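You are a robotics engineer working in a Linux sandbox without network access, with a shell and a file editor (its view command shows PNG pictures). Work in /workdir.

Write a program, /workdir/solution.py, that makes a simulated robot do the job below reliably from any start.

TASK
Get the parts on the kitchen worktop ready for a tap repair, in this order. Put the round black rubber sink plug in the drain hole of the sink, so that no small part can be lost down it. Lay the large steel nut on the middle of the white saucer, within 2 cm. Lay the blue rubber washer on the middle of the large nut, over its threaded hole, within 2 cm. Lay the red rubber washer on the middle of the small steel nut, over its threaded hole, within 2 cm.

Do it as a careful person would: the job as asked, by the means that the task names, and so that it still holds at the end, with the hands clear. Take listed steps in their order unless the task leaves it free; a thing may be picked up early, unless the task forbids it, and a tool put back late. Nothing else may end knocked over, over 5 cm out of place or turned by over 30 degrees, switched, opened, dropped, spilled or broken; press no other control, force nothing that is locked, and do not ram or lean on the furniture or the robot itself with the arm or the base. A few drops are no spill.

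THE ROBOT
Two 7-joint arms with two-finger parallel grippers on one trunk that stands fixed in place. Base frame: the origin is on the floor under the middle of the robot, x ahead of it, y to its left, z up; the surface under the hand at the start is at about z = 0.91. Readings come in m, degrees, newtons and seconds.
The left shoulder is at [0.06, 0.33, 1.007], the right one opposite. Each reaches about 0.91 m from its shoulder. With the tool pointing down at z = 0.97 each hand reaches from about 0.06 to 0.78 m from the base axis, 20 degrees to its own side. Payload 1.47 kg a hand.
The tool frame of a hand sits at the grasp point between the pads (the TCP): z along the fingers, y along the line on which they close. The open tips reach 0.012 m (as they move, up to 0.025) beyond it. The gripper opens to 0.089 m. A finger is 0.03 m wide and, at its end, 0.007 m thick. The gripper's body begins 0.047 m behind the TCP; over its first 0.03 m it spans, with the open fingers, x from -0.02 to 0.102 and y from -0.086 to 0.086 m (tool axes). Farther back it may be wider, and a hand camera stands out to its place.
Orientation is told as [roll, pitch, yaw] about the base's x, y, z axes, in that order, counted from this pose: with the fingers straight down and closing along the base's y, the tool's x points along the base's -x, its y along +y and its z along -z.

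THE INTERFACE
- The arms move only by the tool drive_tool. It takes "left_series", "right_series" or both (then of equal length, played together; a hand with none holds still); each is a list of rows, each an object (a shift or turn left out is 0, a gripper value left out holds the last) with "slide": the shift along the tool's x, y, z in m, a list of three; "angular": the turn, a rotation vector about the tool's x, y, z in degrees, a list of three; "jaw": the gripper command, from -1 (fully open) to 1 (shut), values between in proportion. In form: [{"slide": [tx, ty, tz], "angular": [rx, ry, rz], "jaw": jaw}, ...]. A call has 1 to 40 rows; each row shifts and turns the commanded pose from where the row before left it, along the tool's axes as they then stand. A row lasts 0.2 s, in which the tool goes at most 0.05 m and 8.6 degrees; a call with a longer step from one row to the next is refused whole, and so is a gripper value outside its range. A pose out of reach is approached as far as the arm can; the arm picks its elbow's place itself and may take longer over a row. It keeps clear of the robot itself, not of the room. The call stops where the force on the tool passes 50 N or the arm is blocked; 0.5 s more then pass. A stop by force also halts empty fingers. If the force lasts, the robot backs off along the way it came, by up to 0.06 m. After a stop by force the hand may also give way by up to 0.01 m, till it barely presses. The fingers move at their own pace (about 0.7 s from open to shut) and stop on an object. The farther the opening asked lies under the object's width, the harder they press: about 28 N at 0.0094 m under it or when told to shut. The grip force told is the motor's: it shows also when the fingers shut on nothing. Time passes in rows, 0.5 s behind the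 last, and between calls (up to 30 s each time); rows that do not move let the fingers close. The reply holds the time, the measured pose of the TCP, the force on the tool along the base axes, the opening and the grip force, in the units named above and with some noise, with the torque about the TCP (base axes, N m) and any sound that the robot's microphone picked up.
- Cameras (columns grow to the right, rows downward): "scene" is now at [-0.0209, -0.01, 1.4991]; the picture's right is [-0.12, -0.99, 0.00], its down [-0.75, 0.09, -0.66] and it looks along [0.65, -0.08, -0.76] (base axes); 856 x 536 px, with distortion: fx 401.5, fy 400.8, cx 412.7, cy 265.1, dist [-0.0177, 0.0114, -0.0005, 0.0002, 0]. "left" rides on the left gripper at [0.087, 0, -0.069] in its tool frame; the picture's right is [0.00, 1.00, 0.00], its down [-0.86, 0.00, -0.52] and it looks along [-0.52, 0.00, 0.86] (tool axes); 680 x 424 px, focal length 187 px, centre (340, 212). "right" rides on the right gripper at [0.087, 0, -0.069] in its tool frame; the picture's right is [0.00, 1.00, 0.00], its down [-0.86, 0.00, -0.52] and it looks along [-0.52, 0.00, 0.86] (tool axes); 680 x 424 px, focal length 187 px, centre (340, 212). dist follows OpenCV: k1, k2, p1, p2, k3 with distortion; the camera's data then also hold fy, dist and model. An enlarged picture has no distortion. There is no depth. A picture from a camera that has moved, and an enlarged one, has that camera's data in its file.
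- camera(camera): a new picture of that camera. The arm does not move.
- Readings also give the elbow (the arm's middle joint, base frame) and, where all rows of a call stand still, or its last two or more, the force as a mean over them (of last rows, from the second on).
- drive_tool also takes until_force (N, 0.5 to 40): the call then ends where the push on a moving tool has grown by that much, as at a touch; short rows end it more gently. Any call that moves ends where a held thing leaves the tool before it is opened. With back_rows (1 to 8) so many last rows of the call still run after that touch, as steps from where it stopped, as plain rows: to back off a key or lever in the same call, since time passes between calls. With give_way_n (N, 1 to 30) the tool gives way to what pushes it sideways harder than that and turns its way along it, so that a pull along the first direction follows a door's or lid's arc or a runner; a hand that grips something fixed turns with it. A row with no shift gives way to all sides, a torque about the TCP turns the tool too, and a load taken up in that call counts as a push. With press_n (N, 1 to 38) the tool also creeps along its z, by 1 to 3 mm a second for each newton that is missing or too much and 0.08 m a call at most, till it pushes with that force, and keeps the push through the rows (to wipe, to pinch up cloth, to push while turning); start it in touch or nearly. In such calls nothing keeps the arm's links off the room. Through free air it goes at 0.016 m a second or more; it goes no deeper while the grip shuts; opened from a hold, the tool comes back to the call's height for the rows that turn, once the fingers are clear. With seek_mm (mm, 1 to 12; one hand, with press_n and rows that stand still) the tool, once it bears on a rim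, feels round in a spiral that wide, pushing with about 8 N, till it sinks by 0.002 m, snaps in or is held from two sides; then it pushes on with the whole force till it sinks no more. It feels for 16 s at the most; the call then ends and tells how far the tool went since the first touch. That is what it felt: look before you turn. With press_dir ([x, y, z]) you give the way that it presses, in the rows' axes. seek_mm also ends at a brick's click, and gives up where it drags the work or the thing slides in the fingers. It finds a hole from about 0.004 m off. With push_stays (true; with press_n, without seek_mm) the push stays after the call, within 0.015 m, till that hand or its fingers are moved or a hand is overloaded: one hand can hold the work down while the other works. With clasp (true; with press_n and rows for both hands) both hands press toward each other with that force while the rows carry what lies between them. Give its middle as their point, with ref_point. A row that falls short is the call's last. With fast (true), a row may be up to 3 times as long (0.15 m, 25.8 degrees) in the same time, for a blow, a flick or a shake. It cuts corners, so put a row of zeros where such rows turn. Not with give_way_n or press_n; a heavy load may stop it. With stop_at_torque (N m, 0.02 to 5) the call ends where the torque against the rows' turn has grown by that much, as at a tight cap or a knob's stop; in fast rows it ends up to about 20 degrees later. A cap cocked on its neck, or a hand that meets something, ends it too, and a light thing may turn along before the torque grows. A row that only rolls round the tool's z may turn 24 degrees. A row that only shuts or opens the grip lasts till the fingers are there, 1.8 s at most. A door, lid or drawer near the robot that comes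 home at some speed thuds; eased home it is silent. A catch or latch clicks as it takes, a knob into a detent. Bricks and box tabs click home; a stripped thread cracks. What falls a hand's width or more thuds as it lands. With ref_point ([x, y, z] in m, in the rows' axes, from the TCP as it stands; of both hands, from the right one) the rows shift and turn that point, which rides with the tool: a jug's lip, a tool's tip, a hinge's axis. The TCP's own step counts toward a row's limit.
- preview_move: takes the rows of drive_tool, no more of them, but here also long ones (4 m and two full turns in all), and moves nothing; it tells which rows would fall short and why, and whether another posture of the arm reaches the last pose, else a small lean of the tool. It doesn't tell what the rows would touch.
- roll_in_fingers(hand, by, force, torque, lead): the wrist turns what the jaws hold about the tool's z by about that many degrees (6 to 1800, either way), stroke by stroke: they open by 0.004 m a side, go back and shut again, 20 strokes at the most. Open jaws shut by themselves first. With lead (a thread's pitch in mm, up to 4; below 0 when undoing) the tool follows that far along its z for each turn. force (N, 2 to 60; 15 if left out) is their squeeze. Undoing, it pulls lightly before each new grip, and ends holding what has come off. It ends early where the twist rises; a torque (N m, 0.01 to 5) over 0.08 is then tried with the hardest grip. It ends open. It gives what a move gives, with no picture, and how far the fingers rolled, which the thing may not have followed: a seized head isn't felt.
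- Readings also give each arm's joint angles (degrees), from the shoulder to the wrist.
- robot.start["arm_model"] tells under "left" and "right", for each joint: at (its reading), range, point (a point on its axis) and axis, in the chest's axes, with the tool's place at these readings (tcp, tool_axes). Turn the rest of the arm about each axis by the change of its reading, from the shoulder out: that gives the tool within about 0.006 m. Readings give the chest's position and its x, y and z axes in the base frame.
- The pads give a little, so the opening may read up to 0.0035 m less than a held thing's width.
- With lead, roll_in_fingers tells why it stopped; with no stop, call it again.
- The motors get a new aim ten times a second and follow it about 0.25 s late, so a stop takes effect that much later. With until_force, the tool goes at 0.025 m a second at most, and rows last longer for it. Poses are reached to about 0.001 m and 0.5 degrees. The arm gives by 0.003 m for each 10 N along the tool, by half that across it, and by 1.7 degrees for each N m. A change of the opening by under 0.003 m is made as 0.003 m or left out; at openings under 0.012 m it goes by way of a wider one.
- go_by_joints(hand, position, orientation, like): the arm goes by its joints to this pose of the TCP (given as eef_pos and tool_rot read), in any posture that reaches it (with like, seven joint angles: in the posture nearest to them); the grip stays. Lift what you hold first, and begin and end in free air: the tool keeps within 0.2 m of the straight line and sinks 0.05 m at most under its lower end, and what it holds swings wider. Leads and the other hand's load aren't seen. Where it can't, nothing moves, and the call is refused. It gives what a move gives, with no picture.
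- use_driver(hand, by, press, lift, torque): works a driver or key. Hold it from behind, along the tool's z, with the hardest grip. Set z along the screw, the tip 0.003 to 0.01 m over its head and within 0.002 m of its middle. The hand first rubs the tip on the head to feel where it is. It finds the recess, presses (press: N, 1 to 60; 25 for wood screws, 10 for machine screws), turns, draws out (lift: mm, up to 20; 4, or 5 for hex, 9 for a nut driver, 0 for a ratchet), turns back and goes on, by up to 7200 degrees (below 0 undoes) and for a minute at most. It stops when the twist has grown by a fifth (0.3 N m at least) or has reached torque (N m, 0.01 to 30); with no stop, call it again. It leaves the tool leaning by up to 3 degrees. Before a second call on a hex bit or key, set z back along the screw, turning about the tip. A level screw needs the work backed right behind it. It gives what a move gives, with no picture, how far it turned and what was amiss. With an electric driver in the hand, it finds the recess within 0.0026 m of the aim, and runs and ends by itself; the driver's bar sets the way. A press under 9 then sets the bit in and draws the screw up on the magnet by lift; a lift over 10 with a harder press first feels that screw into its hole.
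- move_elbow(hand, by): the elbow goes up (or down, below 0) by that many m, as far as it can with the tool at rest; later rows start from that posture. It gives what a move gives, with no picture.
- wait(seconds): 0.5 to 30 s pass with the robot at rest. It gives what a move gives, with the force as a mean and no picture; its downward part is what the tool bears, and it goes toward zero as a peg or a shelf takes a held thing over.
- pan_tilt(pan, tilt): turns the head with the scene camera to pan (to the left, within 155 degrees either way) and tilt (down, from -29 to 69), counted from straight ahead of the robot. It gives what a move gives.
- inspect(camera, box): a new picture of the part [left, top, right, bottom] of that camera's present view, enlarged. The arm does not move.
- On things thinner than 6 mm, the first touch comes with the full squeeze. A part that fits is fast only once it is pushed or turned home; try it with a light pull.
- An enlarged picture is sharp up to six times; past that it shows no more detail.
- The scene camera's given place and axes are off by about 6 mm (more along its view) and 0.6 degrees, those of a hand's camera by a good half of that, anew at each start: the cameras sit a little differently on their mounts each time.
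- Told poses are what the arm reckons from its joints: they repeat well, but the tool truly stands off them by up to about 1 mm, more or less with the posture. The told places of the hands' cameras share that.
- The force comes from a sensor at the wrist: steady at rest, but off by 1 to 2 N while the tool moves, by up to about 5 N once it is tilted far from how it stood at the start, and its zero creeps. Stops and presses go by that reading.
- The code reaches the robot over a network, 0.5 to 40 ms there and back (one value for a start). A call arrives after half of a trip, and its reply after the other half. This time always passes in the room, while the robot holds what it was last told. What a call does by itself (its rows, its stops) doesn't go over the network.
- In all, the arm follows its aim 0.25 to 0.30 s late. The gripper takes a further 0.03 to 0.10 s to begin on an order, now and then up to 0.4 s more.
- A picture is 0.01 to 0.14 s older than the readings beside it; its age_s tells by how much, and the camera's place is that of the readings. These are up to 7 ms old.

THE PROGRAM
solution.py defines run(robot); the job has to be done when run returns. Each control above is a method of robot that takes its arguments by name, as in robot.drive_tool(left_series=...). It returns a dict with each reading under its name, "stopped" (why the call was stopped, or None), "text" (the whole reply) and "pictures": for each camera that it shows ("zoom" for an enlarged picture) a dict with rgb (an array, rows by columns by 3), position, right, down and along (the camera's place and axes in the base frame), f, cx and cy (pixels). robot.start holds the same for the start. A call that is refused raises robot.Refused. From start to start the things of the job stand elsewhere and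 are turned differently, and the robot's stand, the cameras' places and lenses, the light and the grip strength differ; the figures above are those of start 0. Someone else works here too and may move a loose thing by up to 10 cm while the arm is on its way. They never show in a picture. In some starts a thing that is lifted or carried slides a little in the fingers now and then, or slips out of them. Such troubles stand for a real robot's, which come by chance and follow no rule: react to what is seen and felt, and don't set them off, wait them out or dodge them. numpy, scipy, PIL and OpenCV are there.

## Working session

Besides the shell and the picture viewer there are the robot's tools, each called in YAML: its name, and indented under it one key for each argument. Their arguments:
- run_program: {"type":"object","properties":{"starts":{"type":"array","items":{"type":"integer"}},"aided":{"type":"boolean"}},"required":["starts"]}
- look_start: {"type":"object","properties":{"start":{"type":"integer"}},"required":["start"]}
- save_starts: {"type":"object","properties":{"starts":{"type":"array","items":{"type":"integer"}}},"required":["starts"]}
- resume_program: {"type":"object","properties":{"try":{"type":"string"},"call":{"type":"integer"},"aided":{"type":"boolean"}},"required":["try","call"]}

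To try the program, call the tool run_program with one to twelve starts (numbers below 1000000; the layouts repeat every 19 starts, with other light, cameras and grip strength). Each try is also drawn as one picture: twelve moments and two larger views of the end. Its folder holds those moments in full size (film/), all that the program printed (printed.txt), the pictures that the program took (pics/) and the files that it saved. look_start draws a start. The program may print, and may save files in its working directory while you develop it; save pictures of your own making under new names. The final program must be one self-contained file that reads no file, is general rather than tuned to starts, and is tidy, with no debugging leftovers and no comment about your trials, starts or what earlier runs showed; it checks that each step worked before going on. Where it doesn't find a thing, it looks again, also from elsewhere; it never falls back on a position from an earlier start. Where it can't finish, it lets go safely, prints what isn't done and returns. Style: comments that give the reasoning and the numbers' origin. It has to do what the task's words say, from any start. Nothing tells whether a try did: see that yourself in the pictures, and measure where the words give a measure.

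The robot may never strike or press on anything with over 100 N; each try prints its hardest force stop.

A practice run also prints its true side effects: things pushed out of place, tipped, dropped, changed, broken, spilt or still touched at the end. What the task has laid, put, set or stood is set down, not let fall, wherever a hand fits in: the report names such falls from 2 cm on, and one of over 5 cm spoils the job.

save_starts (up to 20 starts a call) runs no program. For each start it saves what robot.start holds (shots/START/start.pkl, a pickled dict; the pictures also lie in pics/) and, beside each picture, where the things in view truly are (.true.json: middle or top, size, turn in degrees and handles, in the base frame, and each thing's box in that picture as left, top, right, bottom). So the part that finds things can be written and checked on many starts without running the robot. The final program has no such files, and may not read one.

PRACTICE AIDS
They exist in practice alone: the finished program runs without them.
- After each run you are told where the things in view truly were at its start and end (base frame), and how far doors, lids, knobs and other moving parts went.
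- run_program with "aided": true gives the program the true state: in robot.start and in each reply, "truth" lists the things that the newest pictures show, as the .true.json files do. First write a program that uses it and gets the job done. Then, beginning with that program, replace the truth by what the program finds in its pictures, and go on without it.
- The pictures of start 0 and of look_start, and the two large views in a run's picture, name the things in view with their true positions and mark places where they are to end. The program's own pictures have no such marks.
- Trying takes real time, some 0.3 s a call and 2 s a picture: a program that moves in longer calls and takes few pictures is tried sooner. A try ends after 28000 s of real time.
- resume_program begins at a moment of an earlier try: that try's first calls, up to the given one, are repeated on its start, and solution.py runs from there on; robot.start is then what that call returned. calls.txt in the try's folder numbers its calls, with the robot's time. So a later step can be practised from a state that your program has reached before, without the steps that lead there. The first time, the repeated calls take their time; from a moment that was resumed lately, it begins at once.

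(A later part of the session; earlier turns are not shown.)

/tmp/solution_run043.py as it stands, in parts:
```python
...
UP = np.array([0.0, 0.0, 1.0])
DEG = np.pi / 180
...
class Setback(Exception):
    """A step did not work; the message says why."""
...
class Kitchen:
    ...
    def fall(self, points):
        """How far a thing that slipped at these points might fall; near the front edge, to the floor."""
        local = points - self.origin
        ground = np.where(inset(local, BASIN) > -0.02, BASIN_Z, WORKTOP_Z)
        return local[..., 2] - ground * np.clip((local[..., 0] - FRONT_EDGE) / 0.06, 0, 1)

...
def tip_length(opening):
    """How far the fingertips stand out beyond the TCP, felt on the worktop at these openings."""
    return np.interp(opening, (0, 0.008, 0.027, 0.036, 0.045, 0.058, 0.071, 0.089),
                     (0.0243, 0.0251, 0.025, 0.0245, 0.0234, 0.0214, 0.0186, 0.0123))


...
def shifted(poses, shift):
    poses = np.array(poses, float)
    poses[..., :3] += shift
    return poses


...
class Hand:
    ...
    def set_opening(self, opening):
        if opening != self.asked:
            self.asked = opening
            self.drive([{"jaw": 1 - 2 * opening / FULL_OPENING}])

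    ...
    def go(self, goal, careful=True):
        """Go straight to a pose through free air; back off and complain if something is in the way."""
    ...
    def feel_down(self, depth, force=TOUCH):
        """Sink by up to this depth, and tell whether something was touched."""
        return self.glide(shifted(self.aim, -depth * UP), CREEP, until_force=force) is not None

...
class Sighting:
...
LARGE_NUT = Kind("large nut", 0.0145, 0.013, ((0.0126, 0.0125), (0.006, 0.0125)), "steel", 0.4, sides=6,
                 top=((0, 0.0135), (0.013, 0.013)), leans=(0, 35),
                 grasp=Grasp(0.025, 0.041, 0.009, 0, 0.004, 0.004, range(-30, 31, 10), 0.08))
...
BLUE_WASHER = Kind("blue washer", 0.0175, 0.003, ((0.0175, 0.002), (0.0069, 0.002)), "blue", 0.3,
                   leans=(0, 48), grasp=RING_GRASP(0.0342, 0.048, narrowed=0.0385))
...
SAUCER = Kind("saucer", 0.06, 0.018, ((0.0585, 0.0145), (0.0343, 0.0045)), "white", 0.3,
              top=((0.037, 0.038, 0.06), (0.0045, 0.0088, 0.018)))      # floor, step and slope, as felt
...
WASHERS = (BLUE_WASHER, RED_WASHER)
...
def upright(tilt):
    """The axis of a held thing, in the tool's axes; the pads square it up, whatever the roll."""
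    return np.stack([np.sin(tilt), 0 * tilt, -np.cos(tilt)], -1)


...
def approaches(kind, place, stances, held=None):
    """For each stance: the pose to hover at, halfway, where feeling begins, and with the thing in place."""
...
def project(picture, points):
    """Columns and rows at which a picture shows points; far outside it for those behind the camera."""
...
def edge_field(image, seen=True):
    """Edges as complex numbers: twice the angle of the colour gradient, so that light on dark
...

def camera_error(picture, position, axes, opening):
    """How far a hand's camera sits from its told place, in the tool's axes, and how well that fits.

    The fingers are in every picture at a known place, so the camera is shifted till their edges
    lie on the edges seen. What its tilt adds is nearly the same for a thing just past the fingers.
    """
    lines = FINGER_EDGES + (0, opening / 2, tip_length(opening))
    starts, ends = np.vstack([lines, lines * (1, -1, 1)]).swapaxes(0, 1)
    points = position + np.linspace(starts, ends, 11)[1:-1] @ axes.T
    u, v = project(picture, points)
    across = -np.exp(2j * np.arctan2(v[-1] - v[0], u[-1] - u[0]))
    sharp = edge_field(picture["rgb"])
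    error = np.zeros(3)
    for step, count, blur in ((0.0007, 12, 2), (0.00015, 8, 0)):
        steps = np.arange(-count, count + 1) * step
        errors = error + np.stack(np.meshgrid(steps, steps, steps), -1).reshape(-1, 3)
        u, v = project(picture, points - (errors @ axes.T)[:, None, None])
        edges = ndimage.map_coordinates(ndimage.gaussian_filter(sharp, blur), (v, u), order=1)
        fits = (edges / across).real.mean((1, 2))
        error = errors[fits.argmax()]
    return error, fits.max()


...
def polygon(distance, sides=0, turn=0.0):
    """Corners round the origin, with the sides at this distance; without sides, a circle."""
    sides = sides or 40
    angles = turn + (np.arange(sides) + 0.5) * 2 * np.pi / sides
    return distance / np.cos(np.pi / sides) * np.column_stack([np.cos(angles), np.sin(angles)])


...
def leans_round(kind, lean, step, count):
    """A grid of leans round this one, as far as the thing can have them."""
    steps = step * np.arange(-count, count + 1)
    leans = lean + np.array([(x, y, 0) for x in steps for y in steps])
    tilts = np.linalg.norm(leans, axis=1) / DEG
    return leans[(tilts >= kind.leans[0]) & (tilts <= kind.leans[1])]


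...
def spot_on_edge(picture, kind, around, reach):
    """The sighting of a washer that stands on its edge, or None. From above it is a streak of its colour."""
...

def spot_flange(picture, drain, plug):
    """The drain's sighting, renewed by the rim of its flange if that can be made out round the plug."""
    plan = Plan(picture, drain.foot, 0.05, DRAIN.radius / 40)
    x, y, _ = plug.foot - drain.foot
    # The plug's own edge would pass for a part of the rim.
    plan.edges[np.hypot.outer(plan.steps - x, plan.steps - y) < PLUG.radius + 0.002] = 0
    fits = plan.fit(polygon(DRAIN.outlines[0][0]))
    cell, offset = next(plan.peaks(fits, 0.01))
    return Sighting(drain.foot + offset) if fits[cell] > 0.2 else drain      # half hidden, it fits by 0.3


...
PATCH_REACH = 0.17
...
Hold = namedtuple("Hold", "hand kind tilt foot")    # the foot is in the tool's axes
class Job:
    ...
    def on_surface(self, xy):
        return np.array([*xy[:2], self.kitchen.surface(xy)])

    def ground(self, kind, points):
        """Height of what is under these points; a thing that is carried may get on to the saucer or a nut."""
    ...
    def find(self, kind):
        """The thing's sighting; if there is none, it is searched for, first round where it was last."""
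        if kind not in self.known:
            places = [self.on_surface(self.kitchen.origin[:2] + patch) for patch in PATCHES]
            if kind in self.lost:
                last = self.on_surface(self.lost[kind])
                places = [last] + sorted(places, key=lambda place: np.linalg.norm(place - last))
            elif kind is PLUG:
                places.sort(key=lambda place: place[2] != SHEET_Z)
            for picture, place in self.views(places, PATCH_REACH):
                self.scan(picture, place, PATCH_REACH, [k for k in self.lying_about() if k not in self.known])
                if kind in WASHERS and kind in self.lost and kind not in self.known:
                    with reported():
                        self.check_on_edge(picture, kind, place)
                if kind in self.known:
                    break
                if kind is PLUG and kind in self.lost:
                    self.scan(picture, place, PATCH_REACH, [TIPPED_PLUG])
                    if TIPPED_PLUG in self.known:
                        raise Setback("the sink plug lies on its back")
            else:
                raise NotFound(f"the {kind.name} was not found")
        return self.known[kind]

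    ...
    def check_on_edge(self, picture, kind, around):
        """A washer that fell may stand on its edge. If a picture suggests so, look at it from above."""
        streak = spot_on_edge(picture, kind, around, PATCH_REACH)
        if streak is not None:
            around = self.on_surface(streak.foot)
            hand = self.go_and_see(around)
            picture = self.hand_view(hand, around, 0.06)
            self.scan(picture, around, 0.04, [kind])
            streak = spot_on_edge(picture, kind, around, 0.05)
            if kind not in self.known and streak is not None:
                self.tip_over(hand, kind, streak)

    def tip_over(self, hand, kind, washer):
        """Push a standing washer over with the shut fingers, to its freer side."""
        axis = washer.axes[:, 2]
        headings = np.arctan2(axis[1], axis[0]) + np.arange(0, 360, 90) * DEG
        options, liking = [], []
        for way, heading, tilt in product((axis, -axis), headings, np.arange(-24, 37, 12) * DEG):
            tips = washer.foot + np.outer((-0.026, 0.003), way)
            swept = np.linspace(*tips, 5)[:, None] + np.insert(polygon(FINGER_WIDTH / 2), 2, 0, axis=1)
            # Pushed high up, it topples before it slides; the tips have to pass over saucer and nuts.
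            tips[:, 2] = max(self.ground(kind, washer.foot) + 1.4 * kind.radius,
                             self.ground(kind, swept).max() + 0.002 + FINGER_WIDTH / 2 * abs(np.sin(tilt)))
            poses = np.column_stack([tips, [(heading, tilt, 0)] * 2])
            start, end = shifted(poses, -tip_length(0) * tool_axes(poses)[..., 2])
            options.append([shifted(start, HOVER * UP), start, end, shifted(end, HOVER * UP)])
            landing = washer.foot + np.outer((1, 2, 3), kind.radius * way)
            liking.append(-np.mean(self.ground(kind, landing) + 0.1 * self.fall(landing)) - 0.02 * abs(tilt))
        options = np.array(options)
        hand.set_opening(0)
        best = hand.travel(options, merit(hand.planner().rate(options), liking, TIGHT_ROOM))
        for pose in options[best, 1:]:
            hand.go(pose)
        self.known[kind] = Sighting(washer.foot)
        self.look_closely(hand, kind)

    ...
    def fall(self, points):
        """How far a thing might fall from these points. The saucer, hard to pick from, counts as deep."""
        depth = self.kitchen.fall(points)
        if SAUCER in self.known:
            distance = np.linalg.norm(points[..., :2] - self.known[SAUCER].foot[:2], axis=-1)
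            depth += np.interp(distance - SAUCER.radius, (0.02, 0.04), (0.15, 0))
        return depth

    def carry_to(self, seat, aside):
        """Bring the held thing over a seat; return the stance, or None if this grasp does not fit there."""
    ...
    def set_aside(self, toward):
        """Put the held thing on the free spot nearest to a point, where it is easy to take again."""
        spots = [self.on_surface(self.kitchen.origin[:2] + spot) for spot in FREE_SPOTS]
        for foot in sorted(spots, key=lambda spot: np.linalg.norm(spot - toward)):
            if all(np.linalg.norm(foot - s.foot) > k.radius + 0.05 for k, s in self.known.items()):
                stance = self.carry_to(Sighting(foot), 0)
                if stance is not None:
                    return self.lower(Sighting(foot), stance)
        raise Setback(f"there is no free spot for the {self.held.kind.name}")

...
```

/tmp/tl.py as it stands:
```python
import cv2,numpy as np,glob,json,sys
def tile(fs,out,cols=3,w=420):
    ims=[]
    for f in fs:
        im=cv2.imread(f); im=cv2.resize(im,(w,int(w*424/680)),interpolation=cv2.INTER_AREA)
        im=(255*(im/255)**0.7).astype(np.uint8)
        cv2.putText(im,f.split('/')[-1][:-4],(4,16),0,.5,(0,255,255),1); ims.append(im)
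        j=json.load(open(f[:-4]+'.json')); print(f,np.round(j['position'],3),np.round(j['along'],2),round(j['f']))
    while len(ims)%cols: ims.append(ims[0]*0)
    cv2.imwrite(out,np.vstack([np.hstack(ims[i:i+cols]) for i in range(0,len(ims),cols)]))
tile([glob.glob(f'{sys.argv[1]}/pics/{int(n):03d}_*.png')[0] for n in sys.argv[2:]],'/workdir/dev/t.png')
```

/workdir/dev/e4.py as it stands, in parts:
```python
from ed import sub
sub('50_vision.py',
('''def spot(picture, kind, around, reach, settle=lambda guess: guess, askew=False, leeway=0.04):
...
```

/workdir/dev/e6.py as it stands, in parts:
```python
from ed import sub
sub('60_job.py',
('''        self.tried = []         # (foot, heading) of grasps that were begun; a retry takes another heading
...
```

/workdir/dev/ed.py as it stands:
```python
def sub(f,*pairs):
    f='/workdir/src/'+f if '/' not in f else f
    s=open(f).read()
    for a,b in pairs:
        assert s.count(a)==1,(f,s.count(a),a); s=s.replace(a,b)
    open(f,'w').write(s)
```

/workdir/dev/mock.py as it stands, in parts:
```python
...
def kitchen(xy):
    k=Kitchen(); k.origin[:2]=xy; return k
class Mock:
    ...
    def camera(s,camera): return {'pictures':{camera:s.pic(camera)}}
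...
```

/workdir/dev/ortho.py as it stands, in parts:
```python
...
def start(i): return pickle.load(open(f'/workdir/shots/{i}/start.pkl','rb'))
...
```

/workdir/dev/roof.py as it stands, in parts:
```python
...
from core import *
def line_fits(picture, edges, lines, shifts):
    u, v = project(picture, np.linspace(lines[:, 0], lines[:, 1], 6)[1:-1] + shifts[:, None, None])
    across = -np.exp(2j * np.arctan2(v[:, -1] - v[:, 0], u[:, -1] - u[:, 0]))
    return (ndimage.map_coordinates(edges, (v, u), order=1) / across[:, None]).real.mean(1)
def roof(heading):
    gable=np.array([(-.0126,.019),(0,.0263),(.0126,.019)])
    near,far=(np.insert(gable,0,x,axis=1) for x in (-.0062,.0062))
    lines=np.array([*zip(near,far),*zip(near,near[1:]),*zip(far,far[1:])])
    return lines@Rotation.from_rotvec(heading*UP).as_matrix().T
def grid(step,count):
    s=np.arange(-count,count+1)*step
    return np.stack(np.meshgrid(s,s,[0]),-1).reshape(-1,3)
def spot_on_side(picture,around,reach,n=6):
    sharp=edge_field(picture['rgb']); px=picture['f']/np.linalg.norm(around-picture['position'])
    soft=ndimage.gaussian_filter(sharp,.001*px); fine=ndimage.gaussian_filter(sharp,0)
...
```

```bash
cd /workdir/dev && cat > /tmp/e.py <<'EOF'
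from ed import sub
sub('50_vision.py',
('''def camera_error(picture, position, axes, opening):''','''def line_fits(picture, edges, lines, shifts):
    """For each shift of some lines in the room, the share of each line that a picture's edges bear out."""
    u, v = project(picture, np.linspace(lines[:, 0], lines[:, 1], 11)[1:-1] + shifts[:, None, None])
    across = -np.exp(2j * np.arctan2(v[:, -1:] - v[:, :1], u[:, -1:] - u[:, :1]))
    return (ndimage.map_coordinates(edges, (v, u), order=1) / across).real.mean(1)


def grid(step, count, dimensions):
    """Points round the origin, count steps to either side along the first so many axes."""
    steps = step * np.arange(-count, count + 1)
    return np.stack(np.meshgrid(steps, steps, steps if dimensions == 3 else [0]), -1).reshape(-1, 3)


def camera_error(picture, position, axes, opening):'''),
('''    starts, ends = np.vstack([lines, lines * (1, -1, 1)]).swapaxes(0, 1)
    points = position + np.linspace(starts, ends, 11)[1:-1] @ axes.T
    u, v = project(picture, points)
    across = -np.exp(2j * np.arctan2(v[-1] - v[0], u[-1] - u[0]))
''','''    lines = position + np.vstack([lines, lines * (1, -1, 1)]) @ axes.T
'''),
('''        steps = np.arange(-count, count + 1) * step
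        errors = error + np.stack(np.meshgrid(steps, steps, steps), -1).reshape(-1, 3)
        u, v = project(picture, points - (errors @ axes.T)[:, None, None])
        edges = ndimage.map_coordinates(ndimage.gaussian_filter(sharp, blur), (v, u), order=1)
        fits = (edges / across).real.mean((1, 2))
''','''        errors = error + grid(step, count, 3)
        fits = line_fits(picture, ndimage.gaussian_filter(sharp, blur), lines, -errors @ axes.T).mean(1)
'''),
('''    steps = step * np.arange(-count, count + 1)
    leans = lean + np.array([(x, y, 0) for x in steps for y in steps])
''','''    leans = lean + grid(step, count, 2)
'''),
('''def spot_flange(''','''def spot_on_side(picture, kind, around, reach):
    """The sighting of a nut that stands on its side, or None. Its two upper flats look like a roof."""
    def fits(edges, feet, headings):
        axes = Rotation.from_rotvec(np.outer(headings, UP)).as_matrix()
        shares = np.array([line_fits(picture, edges, roof @ each.T, feet) for each in axes])
        return np.sqrt(np.maximum(shares, 0)).mean(2) ** 2      # with the root, every line has to show

    flat = kind.outlines[0][0]
    gable = polygon(flat, kind.sides)[:3] + (0, flat)
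    near, far = (np.insert(gable, 0, side * kind.height / 2, axis=1) for side in (-1, 1))
    roof = np.array([*zip(near, far), *zip(near, near[1:]), *zip(far, far[1:])])
    sharp = edge_field(picture["rgb"])
    soft = ndimage.gaussian_filter(sharp, 0.001 * picture["f"] / np.linalg.norm(around - picture["position"]))
    feet, headings = around + grid(0.0025, int(reach / 0.0025), 2), np.arange(0, 180, 15) * DEG
    rough, sightings = fits(soft, feet, headings), []
    for _ in range(6):
        turn, place = np.unravel_index(rough.argmax(), rough.shape)
        rough[:, np.linalg.norm(feet - feet[place], axis=1) < kind.radius] = 0
        near_feet, near_turns = feet[place] + grid(0.0004, 7, 2), headings[turn] + np.arange(-9, 10, 3) * DEG
        fine = fits(sharp, near_feet, near_turns)
        turn, place = np.unravel_index(fine.argmax(), fine.shape)
        lean = 90 * DEG * np.array([-np.sin(near_turns[turn]), np.cos(near_turns[turn]), 0])
        sightings.append(Sighting(near_feet[place], fit=fine.max(), lean=lean))
    best = max(sightings, key=lambda sighting: sighting.fit)
    return best if best.fit > 0.6 else None                     # the nut fits by 0.8, clutter by up to 0.55


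def spot_flange('''),
)
sub('60_job.py',
('''                if kind in WASHERS and kind in self.lost and kind not in self.known:''','''                if kind in (LARGE_NUT, *WASHERS) and kind in self.lost and kind not in self.known:'''),
('''        """A washer that fell may stand on its edge. If a picture suggests so, look at it from above."""
        streak = spot_on_edge(picture, kind, around, PATCH_REACH)
        if streak is not None:
            around = self.on_surface(streak.foot)
''','''        """A washer or nut that fell may stand on edge. If a picture suggests so, look at it from above."""
        spot_standing = spot_on_side if kind.sides else spot_on_edge
        standing = spot_standing(picture, kind, around, PATCH_REACH)
        if standing is not None:
            around = self.on_surface(standing.foot)
'''),
('''            streak = spot_on_edge(picture, kind, around, 0.05)
            if kind not in self.known and streak is not None:
                self.tip_over(hand, kind, streak)

    def tip_over(self, hand, kind, washer):
        """Push a standing washer over with the shut fingers, to its freer side."""
        axis = washer.axes[:, 2]
''','''            standing = spot_standing(picture, kind, around, 0.05)
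            if kind not in self.known and standing is not None:
                self.tip_over(hand, kind, standing)

    def tip_over(self, hand, kind, standing):
        """Push a standing washer or nut over with the shut fingers, to its freer side."""
        foot, axis = standing.foot, standing.axes[:, 2]
'''),
('''            tips = washer.foot + np.outer((-0.026, 0.003), way)''','''            tips = foot + np.outer((-0.025 - kind.height / 2, kind.height), way)'''),
('''self.ground(kind, washer.foot) + 1.4''','''self.ground(kind, foot) + 1.4'''),
('''            landing = washer.foot + np.outer((1, 2, 3), kind.radius * way)
            liking.append(-np.mean(self.ground(kind, landing) + 0.1 * self.fall(landing)) - 0.02 * abs(tilt))
''','''            landing = foot + np.outer((1, 2, 3), kind.radius * way)
            crowd = sum(np.linalg.norm(sighting.foot - landing[1]) < other.radius + kind.radius
                        for other, sighting in self.known.items())
            liking.append(-np.mean(self.ground(kind, landing) + 0.1 * self.fall(landing)) - 0.003 * crowd
                          - 0.02 * abs(tilt))
'''),
('''Sighting(washer.foot)''','''Sighting(foot)'''),
)
EOF
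PYTHONPATH=. python3 /tmp/e.py && python3 build.py && cat > t_side.py <<'EOF'
# experiment: stand the large nut on its side on purpose, to practise the recovery
STEPS = STEPS[1:2]
Job.review = lambda self: None
ATTEMPTS = 20
_PLACES = ['free', 'in saucer', 'by saucer', 'by washer', 'front', 'in saucer']
_line_up = Job.line_up
_grasps = Job.grasps
def _gr(self, hand, kind, seat):
    stances, merits = _grasps(self, hand, kind, seat)
    if _PLACES: merits = merits - 1.0 * (np.abs(stances[:, 1] / DEG + 30) > 1)
    return stances, merits
Job.grasps = _gr
def _stand(self, target):
    hand, kind, tilt, foot = self.held
    if not _PLACES or abs(tilt / DEG + 30) > 1: return _line_up(self, target)
    what = _PLACES.pop(0); rng = np.random.default_rng(len(self.robot.log))
    for _ in range(300):
        a = rng.uniform(0, 6.28); d = np.array([np.cos(a), np.sin(a), 0]); o = self.kitchen.origin
        p = {'free': o + (rng.uniform(-.2, 0), rng.uniform(-.9, -.55), 0), 'by saucer': self.find(SAUCER).foot + (0.067 + kind.radius * 1.3) * d,
             'by washer': self.find(BLUE_WASHER).foot + 0.045 * d, 'front': o + (-.255, rng.uniform(-.9, -.55), 0), 'in saucer': self.find(SAUCER).foot + .012 * d}[what]
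        p = self.on_surface(p)
        if what == 'in saucer': p[2] += .0045; break
        if p[0] - o[0] > -.265 and all(np.linalg.norm((p - s.foot)[:2]) > k.radius + 0.022 for k, s in self.known.items()): break
    mid = foot + .0065 * upright(-30 * DEG); corner = np.array([-0.015, 0, tip_length(kind.grasp.width)])
    up = upright(60 * DEG); low = min((corner - mid) @ up, -.012)
    self.held = self.held._replace(tilt=60 * DEG, foot=mid + low * up)
    stance = self.carry_to(Sighting(p), 0)
    if stance is None: print('no stance'); self.held = Hold(hand, kind, tilt, foot); return _line_up(self, target)
    hover, _, near, _ = approaches(kind, Sighting(p), stance, self.held.foot)[0]
    hand.go(near); hand.feel_down(0.02); hand.set_opening(kind.grasp.opening); self.robot.wait(seconds=1)
    hand.go(shifted(hand.aim, 0.05 * UP)); self.robot.camera(camera=hand.name)
    t = self.robot.T[_NAMES[kind.name]]
    print('STOOD', len(self.robot.log), kind.name, what, np.round(t['centre'], 3), 'tilt', t['tilt'], 'head', round(stance[0, 0] / DEG), 'drop', round(-low - .012, 3))
    raise Setback('dropped')
Job.line_up = _stand
EOF
sed -n '/^_tip/,$p' t_edge.py > t_tip.py
cat > /tmp/cmp.py <<'EOF'
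import sys,glob,json,cv2,numpy as np,importlib.util,time
def load(p,n):
    s=importlib.util.spec_from_file_location(n,p); m=importlib.util.module_from_spec(s); sys.modules[n]=m; s.loader.exec_module(m); return m
A=load('/tmp/solution_run043.py','a'); B=load('/workdir/dev/core.py','b')
import pickle
for st in (0,3,7):
  for f in glob.glob(f'/workdir/shots/{st}/start.pkl'):
    s=pickle.load(open(f,'rb'))
    for h in ('left','right'):
        p=s['pictures'][h]; y=np.array(p['right']); c,sn=np.cos(A.CAMERA_SQUINT),np.sin(A.CAMERA_SQUINT)
        d,al=np.array(p['down']),np.array(p['along']); x=-c*d-sn*al; z=c*al-sn*d
        ax=np.column_stack([x,y,z]); pos=np.array(s[h+'_eef_pos'])
        print(A.camera_error(p,pos,ax,.0888),B.camera_error(p,pos,ax,.0888))
print(sorted(map(tuple,A.leans_round(A.PLUG,np.zeros(3),.1,2)))==sorted(map(tuple,B.leans_round(B.PLUG,np.zeros(3),.1,2))))
for n in (107,110,113,129,131,143,159,164,196,198):
    f=glob.glob(f'/workdir/runs/043_start284/pics/{n}_*.png')[0]; j=json.load(open(f[:-4]+'.json')); j['rgb']=cv2.imread(f)[...,::-1]
    t=time.time(); s=B.spot_on_side(j,B.LARGE_NUT,np.array([.4,.4,.91]),.17); print(n,s and (s.foot.round(3),round(s.fit,2),s.axes[:,2].round(2)),round(time.time()-t,1))
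EOF
OMP_NUM_THREADS=1 python3 /tmp/cmp.py; python3 build.py log check verb t_side t_tip
```

```text
(array([ 0.00235, -0.0021 , -0.00015]), np.float64(0.6068760693459543)) (array([ 0.00235, -0.0021 , -0.00015]), np.float64(0.6084186707351844))
(array([-0.0043 ,  0.00025,  0.0037 ]), np.float64(0.4815976404293692)) (array([-0.0043 ,  0.00025,  0.0037 ]), np.float64(0.4816457800282628))
(array([ 0.00195, -0.00015,  0.00225]), np.float64(0.5115127130119336)) (array([ 0.00195, -0.00015,  0.00225]), np.float64(0.5118106637258455))
(array([-0.00055, -0.00225, -0.001  ]), np.float64(0.5270679702477391)) (array([-0.00055, -0.00225, -0.001  ]), np.float64(0.5277242002241728))
(array([0.0017 , 0.00365, 0.0042 ]), np.float64(0.5934220333565685)) (array([0.0017 , 0.00365, 0.00405]), np.float64(0.5939090782249032))
(array([-0.0007,  0.0024,  0.    ]), np.float64(0.402214813210922)) (array([-0.0007,  0.0024,  0.    ]), np.float64(0.40215419022919185))
True
107 (array([0.439, 0.391, 0.91 ]), np.float64(0.8), array([-0.81,  0.59, -0.  ])) 1.4
110 (array([0.439, 0.391, 0.91 ]), np.float64(0.81), array([-0.81,  0.59, -0.  ])) 1.4
113 None 1.2
129 (array([0.436, 0.385, 0.91 ]), np.float64(0.78), array([-0.81,  0.59, -0.  ])) 1.3
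131 (array([0.437, 0.386, 0.91 ]), np.float64(0.82), array([-0.81,  0.59, -0.  ])) 1.4
143 (array([0.438, 0.383, 0.91 ]), np.float64(0.82), array([-0.81,  0.59, -0.  ])) 1.2
159 (array([0.436, 0.384, 0.91 ]), np.float64(0.86), array([-0.81,  0.59, -0.  ])) 1.3
164 (array([0.436, 0.385, 0.91 ]), np.float64(0.85), array([-0.81,  0.59, -0.  ])) 1.4
196 (array([0.436, 0.384, 0.91 ]), np.float64(0.88), array([-0.81,  0.59, -0.  ])) 1.4
198 (array([0.438, 0.386, 0.91 ]), np.float64(0.7), array([-0.81,  0.59, -0.  ])) 1.5
```

run_program:
  starts: [191,195,200]
  aided: true

```text
start 191: the program ran to its end; ended at 693 s after 338 calls; force stops 0; side effects: none; picture: runs/044_start191/film.png
truly, at the start (base frame, m): sink plug middle [0.602, -0.128, 0.925], turned 114.0 degrees; sink outlet top [0.525, 0.345, 0.767], turned -90.0 degrees; m sixteen nut middle [0.262, -0.445, 0.916], turned -7.0 degrees; saucer middle [0.413, -0.299, 0.919], turned 168.0 degrees; trap washer middle [0.287, -0.216, 0.911], turned 119.0 degrees; hose washer middle [0.469, -0.575, 0.911], turned 154.0 degrees; m ten nut middle [0.537, -0.444, 0.914], turned 151.0 degrees; key tag middle [0.32, -0.519, 0.911], turned 0.0 degrees; kettle lid middle [0.661, -0.639, 1.136], turned to -0.0 degrees (shut 0.0, open 82.0); sponge middle [0.582, 0.6, 0.926]; kettle middle [0.666, -0.664, 1.03], turned -78.0 degrees; kettle switch middle [0.58, -0.707, 0.948], turned to 0.0 degrees (shut 0.0, open 14.0); tea towel middle [0.021, 0.615, 1.019], its own corners [[0.029, 0.648, 0.643], [0.017, 0.59, 0.647], [-0.019, 0.6, 1.242], [0.023, 0.649, 1.228]], 4% lying open; dish cloth middle [0.608, 0.105, 0.997], its own corners [[0.633, 0.07, 0.944], [0.598, 0.156, 0.957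], [0.579, 0.151, 0.958], [0.611, 0.064, 0.945]], 20% lying open; kettle base middle [0.66, -0.635, 0.921], turned -78.0 degrees; washing-up liquid bottle middle [0.715, 0.6, 1.04], turned -48.0 degrees
truly, at the end (base frame, m): sink plug middle [0.602, -0.128, 0.925], turned 114.0 degrees; sink outlet top [0.525, 0.345, 0.767], turned -90.0 degrees; m sixteen nut middle [0.404, -0.308, 0.921], turned 104.0 degrees; saucer middle [0.407, -0.309, 0.919], turned 173.0 degrees; trap washer middle [0.287, -0.216, 0.911], turned 119.0 degrees; hose washer middle [0.469, -0.575, 0.911], turned 154.0 degrees; m ten nut middle [0.537, -0.444, 0.914], turned 151.0 degrees; key tag middle [0.32, -0.519, 0.911], turned 0.0 degrees; dishwasher start key middle [0.248, -0.315, 0.815], slid to -0.0 (shut 0.0, open 0.003); kettle switch middle [0.58, -0.707, 0.948], turned to 0.0 degrees (shut 0.0, open 14.0); cutlery drawer middle [0.448, -0.74, 0.797], slid to 0.0 (shut 0.0, open 0.42); dish cloth middle [0.608, 0.105, 0.997], its own corners [[0.633, 0.07, 0.944], [0.598, 0.156, 0.957], [0.579, 0.151, 0.958], [0.611, 0.064, 0.945]], 20% lying open
truly, parts that move: kettle lid turns from 0 (shut) to 82 (open) degrees: -0 at the start, -0 to -0 on the way, -0 at the end; kettle switch turns from 0 (shut) to 14 (open) degrees: 0 at the start, 0 to 0 on the way, 0 at the end; dishwasher start key slides from 0 (shut) to 3 (open) mm: -0 at the start, -0 to -0 on the way, -0 at the end; cutlery drawer slides from 0 (shut) to 420 (open) mm: 0 at the start, 0 to 0 on the way, 0 at the end; tap lever turns from 0 (shut) to 28 (open) degrees: -0 at the start, -0 to -0 on the way, -0 at the end; dishwasher quick key slides from 0 (shut) to 3 (open) mm: -0 at the start, -0 to -0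 on the way, -0 at the end; dishwasher rinse key slides from 0 (shut) to 3 (open) mm: -0 at the start, -0 to -0 on the way, -0 at the end; portion drawer slides from 0 (shut) to 420 (open) mm: 0 at the start, 0 to 0 on the way, 0 at the end
Setback: it slipped out of the fingers.
STOOD 75 large nut free [ 0.331 -0.398  0.916] tilt 180 head 42 drop 0.012
Setback: dropped.
STOOD 101 large nut in saucer [ 0.38  -0.311  0.927] tilt 90 head 324 drop 0.012
Setback: dropped.
  TIP 106 [ 0.379 -0.311  0.91 ] [-0.67  0.74  0.  ] true [ 0.38  -0.311  0.927] 90
   -> 113 [ 0.401 -0.33   0.927] 90
Setback: the large nut is not where it was seen.
  TIP 120 [ 0.4  -0.33  0.91] [-0.67  0.74  0.  ] true [ 0.401 -0.33   0.927] 90
   -> 126 [ 0.379 -0.304  0.927] 90
Setback: the large nut is not where it was seen.
Setback: the large nut is not where it was seen.
  TIP 162 [ 0.378 -0.304  0.91 ] [-0.67  0.74  0.  ] true [ 0.379 -0.304  0.927] 90
   -> 168 [ 0.389 -0.315  0.921] 180
STOOD 187 large nut by saucer [ 0.345 -0.35   0.922] tilt 90 head 48 drop 0.012
Setback: dropped.
  TIP 190 [ 0.344 -0.35   0.91 ] [0.41 0.91 0.  ] true [ 0.345 -0.35   0.922] 90
   -> 196 [ 0.339 -0.363  0.916] 0
STOOD 216 large nut by washer [ 0.32  -0.235  0.922] tilt 90 head 72 drop 0.012
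Setback: dropped.
  TIP 219 [ 0.319 -0.234  0.91 ] [0.41 0.91 0.  ] true [ 0.32  -0.235  0.922] 90
   -> 226 [ 0.312 -0.253  0.922] 90
Setback: the large nut is not where it was seen.
  TIP 231 [ 0.312 -0.254  0.91 ] [0.5  0.87 0.  ] true [ 0.312 -0.253  0.922] 90
   -> 236 [ 0.295 -0.277  0.916] 180
STOOD 259 large nut front [ 0.253 -0.49   0.916] tilt 0 head 24 drop 0.012
Setback: dropped.
STOOD 280 large nut in saucer [ 0.399 -0.317  0.927] tilt 90 head 48 drop 0.012
Setback: dropped.
  TIP 283 [ 0.398 -0.318  0.91 ] [0.71 0.71 0.  ] true [ 0.399 -0.317  0.927] 90
   -> 290 [ 0.416 -0.3    0.927] 90
Setback: the large nut is not where it was seen.
  TIP 293 [ 0.415 -0.3    0.91 ] [0.71 0.71 0.  ] true [ 0.416 -0.3    0.927] 90
   -> 299 [ 0.396 -0.318  0.927] 90
Setback: the large nut is not where it was seen.
  TIP 302 [ 0.395 -0.32   0.91 ] [0.71 0.71 0.  ] true [ 0.396 -0.318  0.927] 90
   -> 307 [ 0.38  -0.333  0.926] 154
The large nut is on the saucer, 0.003 m from its middle.
cpu 241 wall 791

start 195: the program ran to its end; ended at 730 s after 324 calls; force stops 0; side effects: none; picture: runs/044_start195/film.png
truly, at the start (base frame, m): sink plug middle [0.693, -0.082, 0.925], turned -66.0 degrees; sink outlet top [0.525, 0.345, 0.767], turned -90.0 degrees; m sixteen nut middle [0.298, -0.31, 0.916], turned 167.0 degrees; saucer middle [0.558, -0.339, 0.919], turned -119.0 degrees; trap washer middle [0.283, -0.432, 0.911], turned -11.0 degrees; hose washer middle [0.316, -0.501, 0.911], turned 100.0 degrees; m ten nut middle [0.412, -0.37, 0.914], turned -21.0 degrees; key tag middle [0.32, -0.447, 0.911], turned 0.0 degrees; dishwasher start key middle [0.248, -0.315, 0.815], slid to -0.0 (shut 0.0, open 0.003); sponge middle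 [0.582, 0.6, 0.926]; tea towel middle [0.021, 0.615, 1.019], its own corners [[0.029, 0.648, 0.643], [0.017, 0.59, 0.647], [-0.019, 0.6, 1.242], [0.023, 0.649, 1.228]], 4% lying open; dish cloth middle [0.608, 0.105, 0.997], its own corners [[0.633, 0.07, 0.944], [0.598, 0.156, 0.957], [0.579, 0.151, 0.958], [0.611, 0.064, 0.945]], 20% lying open; kettle lid middle [0.661, -0.639, 1.136], turned to -0.0 degrees (shut 0.0, open 82.0); washing-up liquid bottle middle [0.715, 0.6, 1.04], turned -48.0 degrees
truly, at the end (base frame, m): sink plug middle [0.693, -0.082, 0.925], turned -66.0 degrees; sink outlet top [0.525, 0.345, 0.767], turned -90.0 degrees; m sixteen nut middle [0.55, -0.34, 0.921], turned 102.0 degrees; saucer middle [0.55, -0.34, 0.919], turned -119.0 degrees; trap washer middle [0.287, -0.437, 0.911], turned -12.0 degrees; hose washer middle [0.316, -0.501, 0.911], turned 100.0 degrees; m ten nut middle [0.412, -0.37, 0.914], turned -21.0 degrees; key tag middle [0.32, -0.447, 0.911], turned 0.0 degrees; tea towel middle [0.021, 0.615, 1.019], its own corners [[0.029, 0.648, 0.643], [0.017, 0.59, 0.647], [-0.019, 0.6, 1.242], [0.023, 0.649, 1.228]], 4% lying open; dishwasher start key middle [0.248, -0.315, 0.815], slid to -0.0 (shut 0.0, open 0.003); cutlery drawer middle [0.448, -0.74, 0.797], slid to 0.0 (shut 0.0, open 0.42); sponge middle [0.582, 0.6, 0.926]; kettle switch middle [0.58, -0.707, 0.948], turned to 0.0 degrees (shut 0.0, open 14.0)
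truly, parts that move: dishwasher start key slides from 0 (shut) to 3 (open) mm: -0 at the start, -0 to -0 on the way, -0 at the end; kettle lid turns from 0 (shut) to 82 (open) degrees: -0 at the start, -0 to -0 on the way, -0 at the end; kettle switch turns from 0 (shut) to 14 (open) degrees: 0 at the start, 0 to 0 on the way, 0 at the end; cutlery drawer slides from 0 (shut) to 420 (open) mm: 0 at the start, 0 to 0 on the way, 0 at the end; tap lever turns from 0 (shut) to 28 (open) degrees: -0 at the start, -0 to -0 on the way, -0 at the end; dishwasher rinse key slides from 0 (shut) to 3 (open) mm: -0 at the start, -0 to -0 on the way, -0 at the end; dishwasher quick key slides from 0 (shut) to 3 (open) mm: -0 at the start, -0 to -0 on the way, -0 at the end; dishwasher door turns from 0 (shut) to 89 (open) degrees: 0 at the start, 0 to 0 on the way, 0 at the end
STOOD 50 large nut free [ 0.394 -0.279  0.916] tilt 180 head 48 drop 0.012
Setback: dropped.
STOOD 69 large nut in saucer [ 0.541 -0.35   0.927] tilt 90 head 348 drop 0.012
Setback: dropped.
  TIP 72 [ 0.543 -0.351  0.91 ] [-0.98  0.21 -0.  ] true [ 0.541 -0.35   0.927] 90
   -> 79 [ 0.567 -0.356  0.927] 90
Setback: the large nut is not where it was seen.
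  TIP 84 [ 0.568 -0.357  0.91 ] [-0.98  0.21 -0.  ] true [ 0.567 -0.356  0.927] 90
   -> 90 [ 0.535 -0.35   0.921] 0
Setback: the large nut is not where it was seen.
Setback: the large nut is not where it was seen.
STOOD 191 large nut by saucer [ 0.674 -0.328  0.916] tilt 0 head 18 drop 0.012
Setback: dropped.
STOOD 211 large nut by washer [ 0.261 -0.397  0.922] tilt 90 head 54 drop 0.012
Setback: dropped.
  TIP 214 [ 0.262 -0.397  0.91 ] [ 0.59  0.81 -0.  ] true [ 0.261 -0.397  0.922] 90
   -> 220 [ 0.27  -0.385  0.916] 0
STOOD 239 large nut front [ 0.269 -0.283  0.922] tilt 90 head 84 drop 0.012
Setback: dropped.
  TIP 242 [ 0.27  -0.282  0.91 ] [0. 1. 0.] true [ 0.269 -0.283  0.922] 90
   -> 248 [ 0.269 -0.268  0.916] 0
STOOD 271 large nut in saucer [ 0.545 -0.328  0.927] tilt 90 head 24 drop 0.012
Setback: dropped.
  TIP 279 [ 0.547 -0.328  0.91 ] [0.87 0.5  0.  ] true [ 0.545 -0.328  0.927] 90
   -> 288 [ 0.564 -0.319  0.927] 90
Setback: the large nut is not where it was seen.
  TIP 294 [ 0.565 -0.319  0.91 ] [0.87 0.5  0.  ] true [ 0.564 -0.319  0.927] 90
   -> 299 [ 0.576 -0.314  0.926] 22
The large nut is on the saucer, 0.001 m from its middle.
cpu 284 wall 859

start 200: the program ran to its end; ended at 1120 s after 399 calls; force stops 0; side effects: none; picture: runs/044_start200/film.png
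truly, at the start (base frame, m): sink plug middle [0.656, -0.083, 0.925], turned 63.0 degrees; sink outlet top [0.525, 0.345, 0.767], turned -90.0 degrees; m sixteen nut middle [0.501, -0.205, 0.916], turned -156.0 degrees; saucer middle [0.54, -0.328, 0.919], turned 154.0 degrees; trap washer middle [0.44, -0.286, 0.911], turned -86.0 degrees; hose washer middle [0.318, -0.239, 0.911], turned 130.0 degrees; m ten nut middle [0.514, -0.519, 0.914], turned 35.0 degrees; tap lever middle [0.623, 0.026, 1.064], turned to -0.0 degrees (shut 0.0, open 28.0); dish cloth middle [0.608, 0.105, 0.997], its own corners [[0.633, 0.07, 0.944], [0.598, 0.156, 0.957], [0.579, 0.151, 0.958], [0.611, 0.064, 0.945]], 20% lying open; dishwasher start key middle [0.248, -0.315, 0.815], slid to -0.0 (shut 0.0, open 0.003); key tag middle [0.32, -0.56, 0.911], turned 0.0 degrees; kettle cord middle [0.747, -0.266, 0.945]
truly, at the end (base frame, m): sink plug middle [0.656, -0.083, 0.925], turned 63.0 degrees; sink outlet top [0.525, 0.345, 0.767], turned -90.0 degrees; m sixteen nut middle [0.54, -0.334, 0.921], turned -95.0 degrees; saucer middle [0.538, -0.334, 0.919], turned 158.0 degrees; trap washer middle [0.44, -0.286, 0.911], turned -86.0 degrees; hose washer middle [0.318, -0.239, 0.911], turned 130.0 degrees; m ten nut middle [0.514, -0.519, 0.914], turned 35.0 degrees; dishwasher rinse key middle [0.248, -0.226, 0.835], slid to -0.0 (shut 0.0, open 0.003); dish cloth middle [0.608, 0.105, 0.997], its own corners [[0.633, 0.07, 0.944], [0.598, 0.156, 0.957], [0.579, 0.151, 0.958], [0.611, 0.064, 0.945]], 20% lying open; tap lever middle [0.623, 0.026, 1.064], turned to -0.0 degrees (shut 0.0, open 28.0); kettle cord middle [0.747, -0.266, 0.945]
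truly, parts that move: tap lever turns from 0 (shut) to 28 (open) degrees: -0 at the start, -0 to -0 on the way, -0 at the end; dishwasher start key slides from 0 (shut) to 3 (open) mm: -0 at the start, -0 to -0 on the way, -0 at the end; kettle switch turns from 0 (shut) to 14 (open) degrees: 0 at the start, 0 to 0 on the way, 0 at the end; kettle lid turns from 0 (shut) to 82 (open) degrees: -0 at the start, -0 to -0 on the way, -0 at the end; cutlery drawer slides from 0 (shut) to 420 (open) mm: 0 at the start, 0 to 0 on the way, 0 at the end; dishwasher door turns from 0 (shut) to 89 (open) degrees: 0 at the start, 0 to 0 on the way, 0 at the end; dishwasher power key slides from 0 (shut) to 3 (open) mm: -0 at the start, -0 to -0 on the way, -0 at the end; dishwasher rinse key slides from 0 (shut) to 3 (open) mm: -0 at the start, -0 to -0 on the way, -0 at the end
STOOD 41 large nut free [ 0.425 -0.235  0.916] tilt 180 head 336 drop 0.012
Setback: dropped.
STOOD 66 large nut in saucer [ 0.527 -0.35   0.927] tilt 90 head 0 drop 0.012
Setback: dropped.
Setback: the large nut is not where it was seen.
Setback: the large nut is not where it was seen.
  TIP 249 [ 0.531 -0.349  0.91 ] [-0.99  0.16  0.  ] true [ 0.527 -0.35   0.927] 90
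   -> 256 [ 0.554 -0.354  0.927] 90
Setback: the large nut is not where it was seen.
  TIP 262 [ 0.558 -0.354  0.91 ] [-0.98  0.21 -0.  ] true [ 0.554 -0.354  0.927] 90
   -> 262 [ 0.554 -0.354  0.927] 90
Setback: no clear way for the right hand.
Setback: the large nut is not where it was seen.
  TIP 329 [ 0.558 -0.355  0.91 ] [-0.98  0.21 -0.  ] true [ 0.554 -0.354  0.927] 90
   -> 336 [ 0.572 -0.349  0.926] 157
Setback: the large nut is not where it was seen.
The large nut is on the saucer, 0.002 m from its middle.
cpu 454 wall 1200
```

```bash
cd /workdir/dev; cat q.py; cat data.py; OMP_NUM_THREADS=1 python3 q.py 044_start200 "large nut" 60 260 | cut -c1-200 | head -90
```

```text
"q.py RUN name a b: the sightings of one kind between two calls"
import sys; sys.path.insert(0,'/workdir/dev')
from data import *
a,b=int(sys.argv[3]),int(sys.argv[4])
for p in pictures(sys.argv[1]):
    for c,n,around,reach,eye,s in p['queries']:
        if sys.argv[2] in n and a<=c<=b:
            t=p['T'].get(NAMES[n]); k=KINDS[n]
            if s:
                g=Sighting(*s); e=g.foot+g.axes[:,2]*k.height/2
                if t: e=(e-t['centre'])*1000
            print(p['id'],c,p['cam'][0],n if not sys.argv[2] else '',reach,s and f'{"err" if t else "at"} {e.round(1 if t else 4)} lean {(g.lean[:2]/DEG).round()} size {g.size:.3f} fit {g.fit:.2f}',*(['true tilt',t.get('tilt')] if t else []))
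import sys,glob,pickle,json,os; sys.path.insert(0,'/workdir/dev')
import numpy as np,cv2,core
from core import *
np.set_printoptions(suppress=True,linewidth=200,precision=4)
NAMES={'sink plug':'sink plug','tipped plug':'sink plug','large nut':'m sixteen nut','small nut':'m ten nut','blue washer':'trap washer','red washer':'hose washer','saucer':'saucer','key tag':'key tag','drain':'sink outlet'}
KINDS={k.name:k for k in (*LOOSE,DRAIN,TIPPED_PLUG)}
def pictures(pattern):
    for d in sorted(glob.glob(f'/workdir/runs/{pattern}*')):
        if not os.path.exists(d+'/log.pkl'): continue
        L=pickle.load(open(d+'/log.pkl','rb')); files=[f for f in sorted(glob.glob(d+'/pics/*.png')) if '/000_' not in f]
        st={};T={};n=0;asked={'left':.089,'right':.089}
        for i,(name,args,r) in enumerate(L['log']):
            st.update(r)
            for h in HANDS:
                for row in args.get(h+'_series',[]):
                    if 'jaw' in row: asked[h]=(1-row['jaw'])/2*.089
            for t in r.get('truth') or []: T[t['name']]=t
            if i==0: continue
            for c,p in (r.get('pictures') or {}).items():
                p=dict(p); f=files[n]; n+=1
                p['rgb']=cv2.imread(f)[:,:,::-1].copy(); p['file']=f; p['id']=d.split('/')[-1][:3]+d.split('start')[-1].rjust(4,'_')+'/'+f.split('/')[-1][:3]; p['run']=d
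                p['cam']=cam=args.get('camera','scene'); p['T']=dict(T); p['queries']=[q for q in L['queries'] if q[0]==i]
                for k in('position','right','down','along'): p[k]=np.array(p[k],float)
                if cam in HANDS:
                    p['tcp']=np.array(st[cam+'_eef_pos']); p['axes']=Rotation.from_euler('xyz',st[cam+'_tool_rot'],degrees=True).as_matrix()@TOOL_AT_REST; p['w']=st[cam+'_width']; p['holding']=p['w']>asked[cam]+.0015
                yield p
def foot(p,kind,T='truth'):
    t=p[T].get(NAMES[kind.name])
    if t is None: return None
    if kind is DRAIN: return np.array(t['top'])
    return np.array([*t['centre'][:2],t['foot_top_z'][0]])
def calibrated(pattern):
    C=pickle.load(open('/workdir/dev/cal.pkl','rb'))
    for p in pictures(pattern):
        if (p['id'][:7],p['cam']) in C: p['position']=p['position']+p['axes']@C[p['id'][:7],p['cam']]
        yield p
def poly(r,sides,turn=0):
    n=sides or 32; a=turn+(np.arange(n+1)+.5)*2*np.pi/n
    return r/(np.cos(np.pi/n) if sides else 1)*np.column_stack([np.cos(a),np.sin(a)])
def kitchen(xy):
    k=Kitchen(); k.origin[:2]=xy; return k
044_200/084 66 r  0.17 None true tilt 90
044_200/085 67 s  0.17 None true tilt 90
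044_200/087 68 r  0.17 None true tilt 90
044_200/088 69 s  0.17 None true tilt 90
044_200/089 70 r  0.17 None true tilt 90
044_200/091 71 s  0.17 None true tilt 90
044_200/095 74 s  0.17 None true tilt 90
044_200/098 77 s  0.17 None true tilt 90
044_200/099 78 s  0.17 None true tilt 90
044_200/100 79 s  0.17 None true tilt 90
044_200/104 82 s  0.17 None true tilt 90
044_200/107 85 s  0.17 None true tilt 90
044_200/110 88 s  0.17 None true tilt 90
044_200/114 92 r  0.17 None true tilt 90
044_200/117 94 r  0.04 None true tilt 90
044_200/119 96 r  0.17 None true tilt 90
044_200/121 98 r  0.17 None true tilt 90
044_200/124 100 r  0.04 None true tilt 90
044_200/126 102 r  0.17 None true tilt 90
044_200/129 104 r  0.17 None true tilt 90
044_200/133 108 r  0.17 None true tilt 90
044_200/136 110 r  0.17 None true tilt 90
044_200/140 114 r  0.17 None true tilt 90
044_200/147 120 l  0.17 None true tilt 90
044_200/152 124 l  0.17 None true tilt 90
044_200/156 128 l  0.17 err [-11.2   1.8  -1.4] lean [-5. 20.] size 1.013 fit 0.53 true tilt 90
044_200/162 133 r  0.03 None true tilt 90
044_200/163 134 r  0.13 None true tilt 90
044_200/164 135 r  0.17 None true tilt 90
044_200/167 137 r  0.04 None true tilt 90
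044_200/170 140 s  0.17 err [-10.   -3.4  -1.4] lean [-20.   5.] size 1.000 fit 0.68 true tilt 90
044_200/172 142 r  0.04 None true tilt 90
044_200/173 143 r  0.17 None true tilt 90
044_200/174 144 s  0.17 None true tilt 90
044_200/175 145 s  0.17 err [-9.5 -3.1 -2.2] lean [-15.   5.] size 1.013 fit 0.61 true tilt 90
044_200/178 147 r  0.04 None true tilt 90
044_200/179 148 s  0.17 None true tilt 90
044_200/182 151 s  0.17 None true tilt 90
044_200/183 152 s  0.17 None true tilt 90
044_200/186 155 s  0.17 None true tilt 90
044_200/189 158 s  0.17 None true tilt 90
044_200/192 161 s  0.17 None true tilt 90
044_200/195 164 s  0.17 None true tilt 90
044_200/197 166 r  0.17 None true tilt 90
044_200/199 168 r  0.04 None true tilt 90
044_200/201 170 r  0.17 None true tilt 90
044_200/203 172 r  0.17 None true tilt 90
044_200/206 174 r  0.17 None true tilt 90
044_200/210 177 r  0.17 None true tilt 90
044_200/214 181 r  0.17 None true tilt 90
044_200/216 183 r  0.17 None true tilt 90
044_200/221 187 r  0.17 None true tilt 90
044_200/227 193 l  0.17 None true tilt 90
044_200/231 197 l  0.17 None true tilt 90
044_200/236 201 l  0.17 err [-10.6   2.1  -1.4] lean [ 0. 20.] size 0.974 fit 0.58 true tilt 90
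044_200/242 206 r  0.03 err [-9.4  3.1 -0.6] lean [ 0. 25.] size 1.013 fit 0.66 true tilt 90
044_200/247 211 r  0.03 err [-11.8   1.8  -0.9] lean [-10.  20.] size 1.000 fit 0.55 true tilt 90
044_200/249 213 r  0.03 err [-13.3   2.9   1. ] lean [-30.  15.] size 1.000 fit 0.50 true tilt 90
044_200/253 216 r  0.03 None true tilt 90
044_200/254 217 r  0.13 None true tilt 90
044_200/255 218 r  0.17 None true tilt 90
044_200/258 221 s  0.17 err [-9.7 -3.2 -2.2] lean [-15.   5.] size 1.013 fit 0.56 true tilt 90
044_200/259 222 r  0.17 None true tilt 90
044_200/260 223 s  0.17 None true tilt 90
044_200/261 224 r  0.17 None true tilt 90
044_200/262 225 s  0.17 err [-9.7 -3.3 -2.2] lean [-15.   5.] size 1.000 fit 0.56 true tilt 90
044_200/263 226 s  0.17 None true tilt 90
044_200/266 229 s  0.17 None true tilt 90
044_200/267 230 s  0.17 None true tilt 90
044_200/270 233 s  0.17 None true tilt 90
044_200/273 236 s  0.17 None true tilt 90
044_200/276 239 s  0.17 None true tilt 90
044_200/279 242 s  0.17 None true tilt 90
044_200/283 246 r  0.17 err [-9.8  3.7 -0.6] lean [ 0. 25.] size 1.000 fit 0.66 true tilt 90
044_200/285 248 r  0.04 None true tilt 90
044_200/292 254 r  0.03 None true tilt 90
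044_200/293 255 r  0.13 None true tilt 90
044_200/295 257 r  0.17 None true tilt 90
044_200/297 259 r  0.17 None true tilt 90
```

```bash
cd /workdir/dev && python3 /tmp/tl.py ../runs/044_start200 84 85 114 117 124 156 170 242 253 >/dev/null
```

```text
(no output)
```

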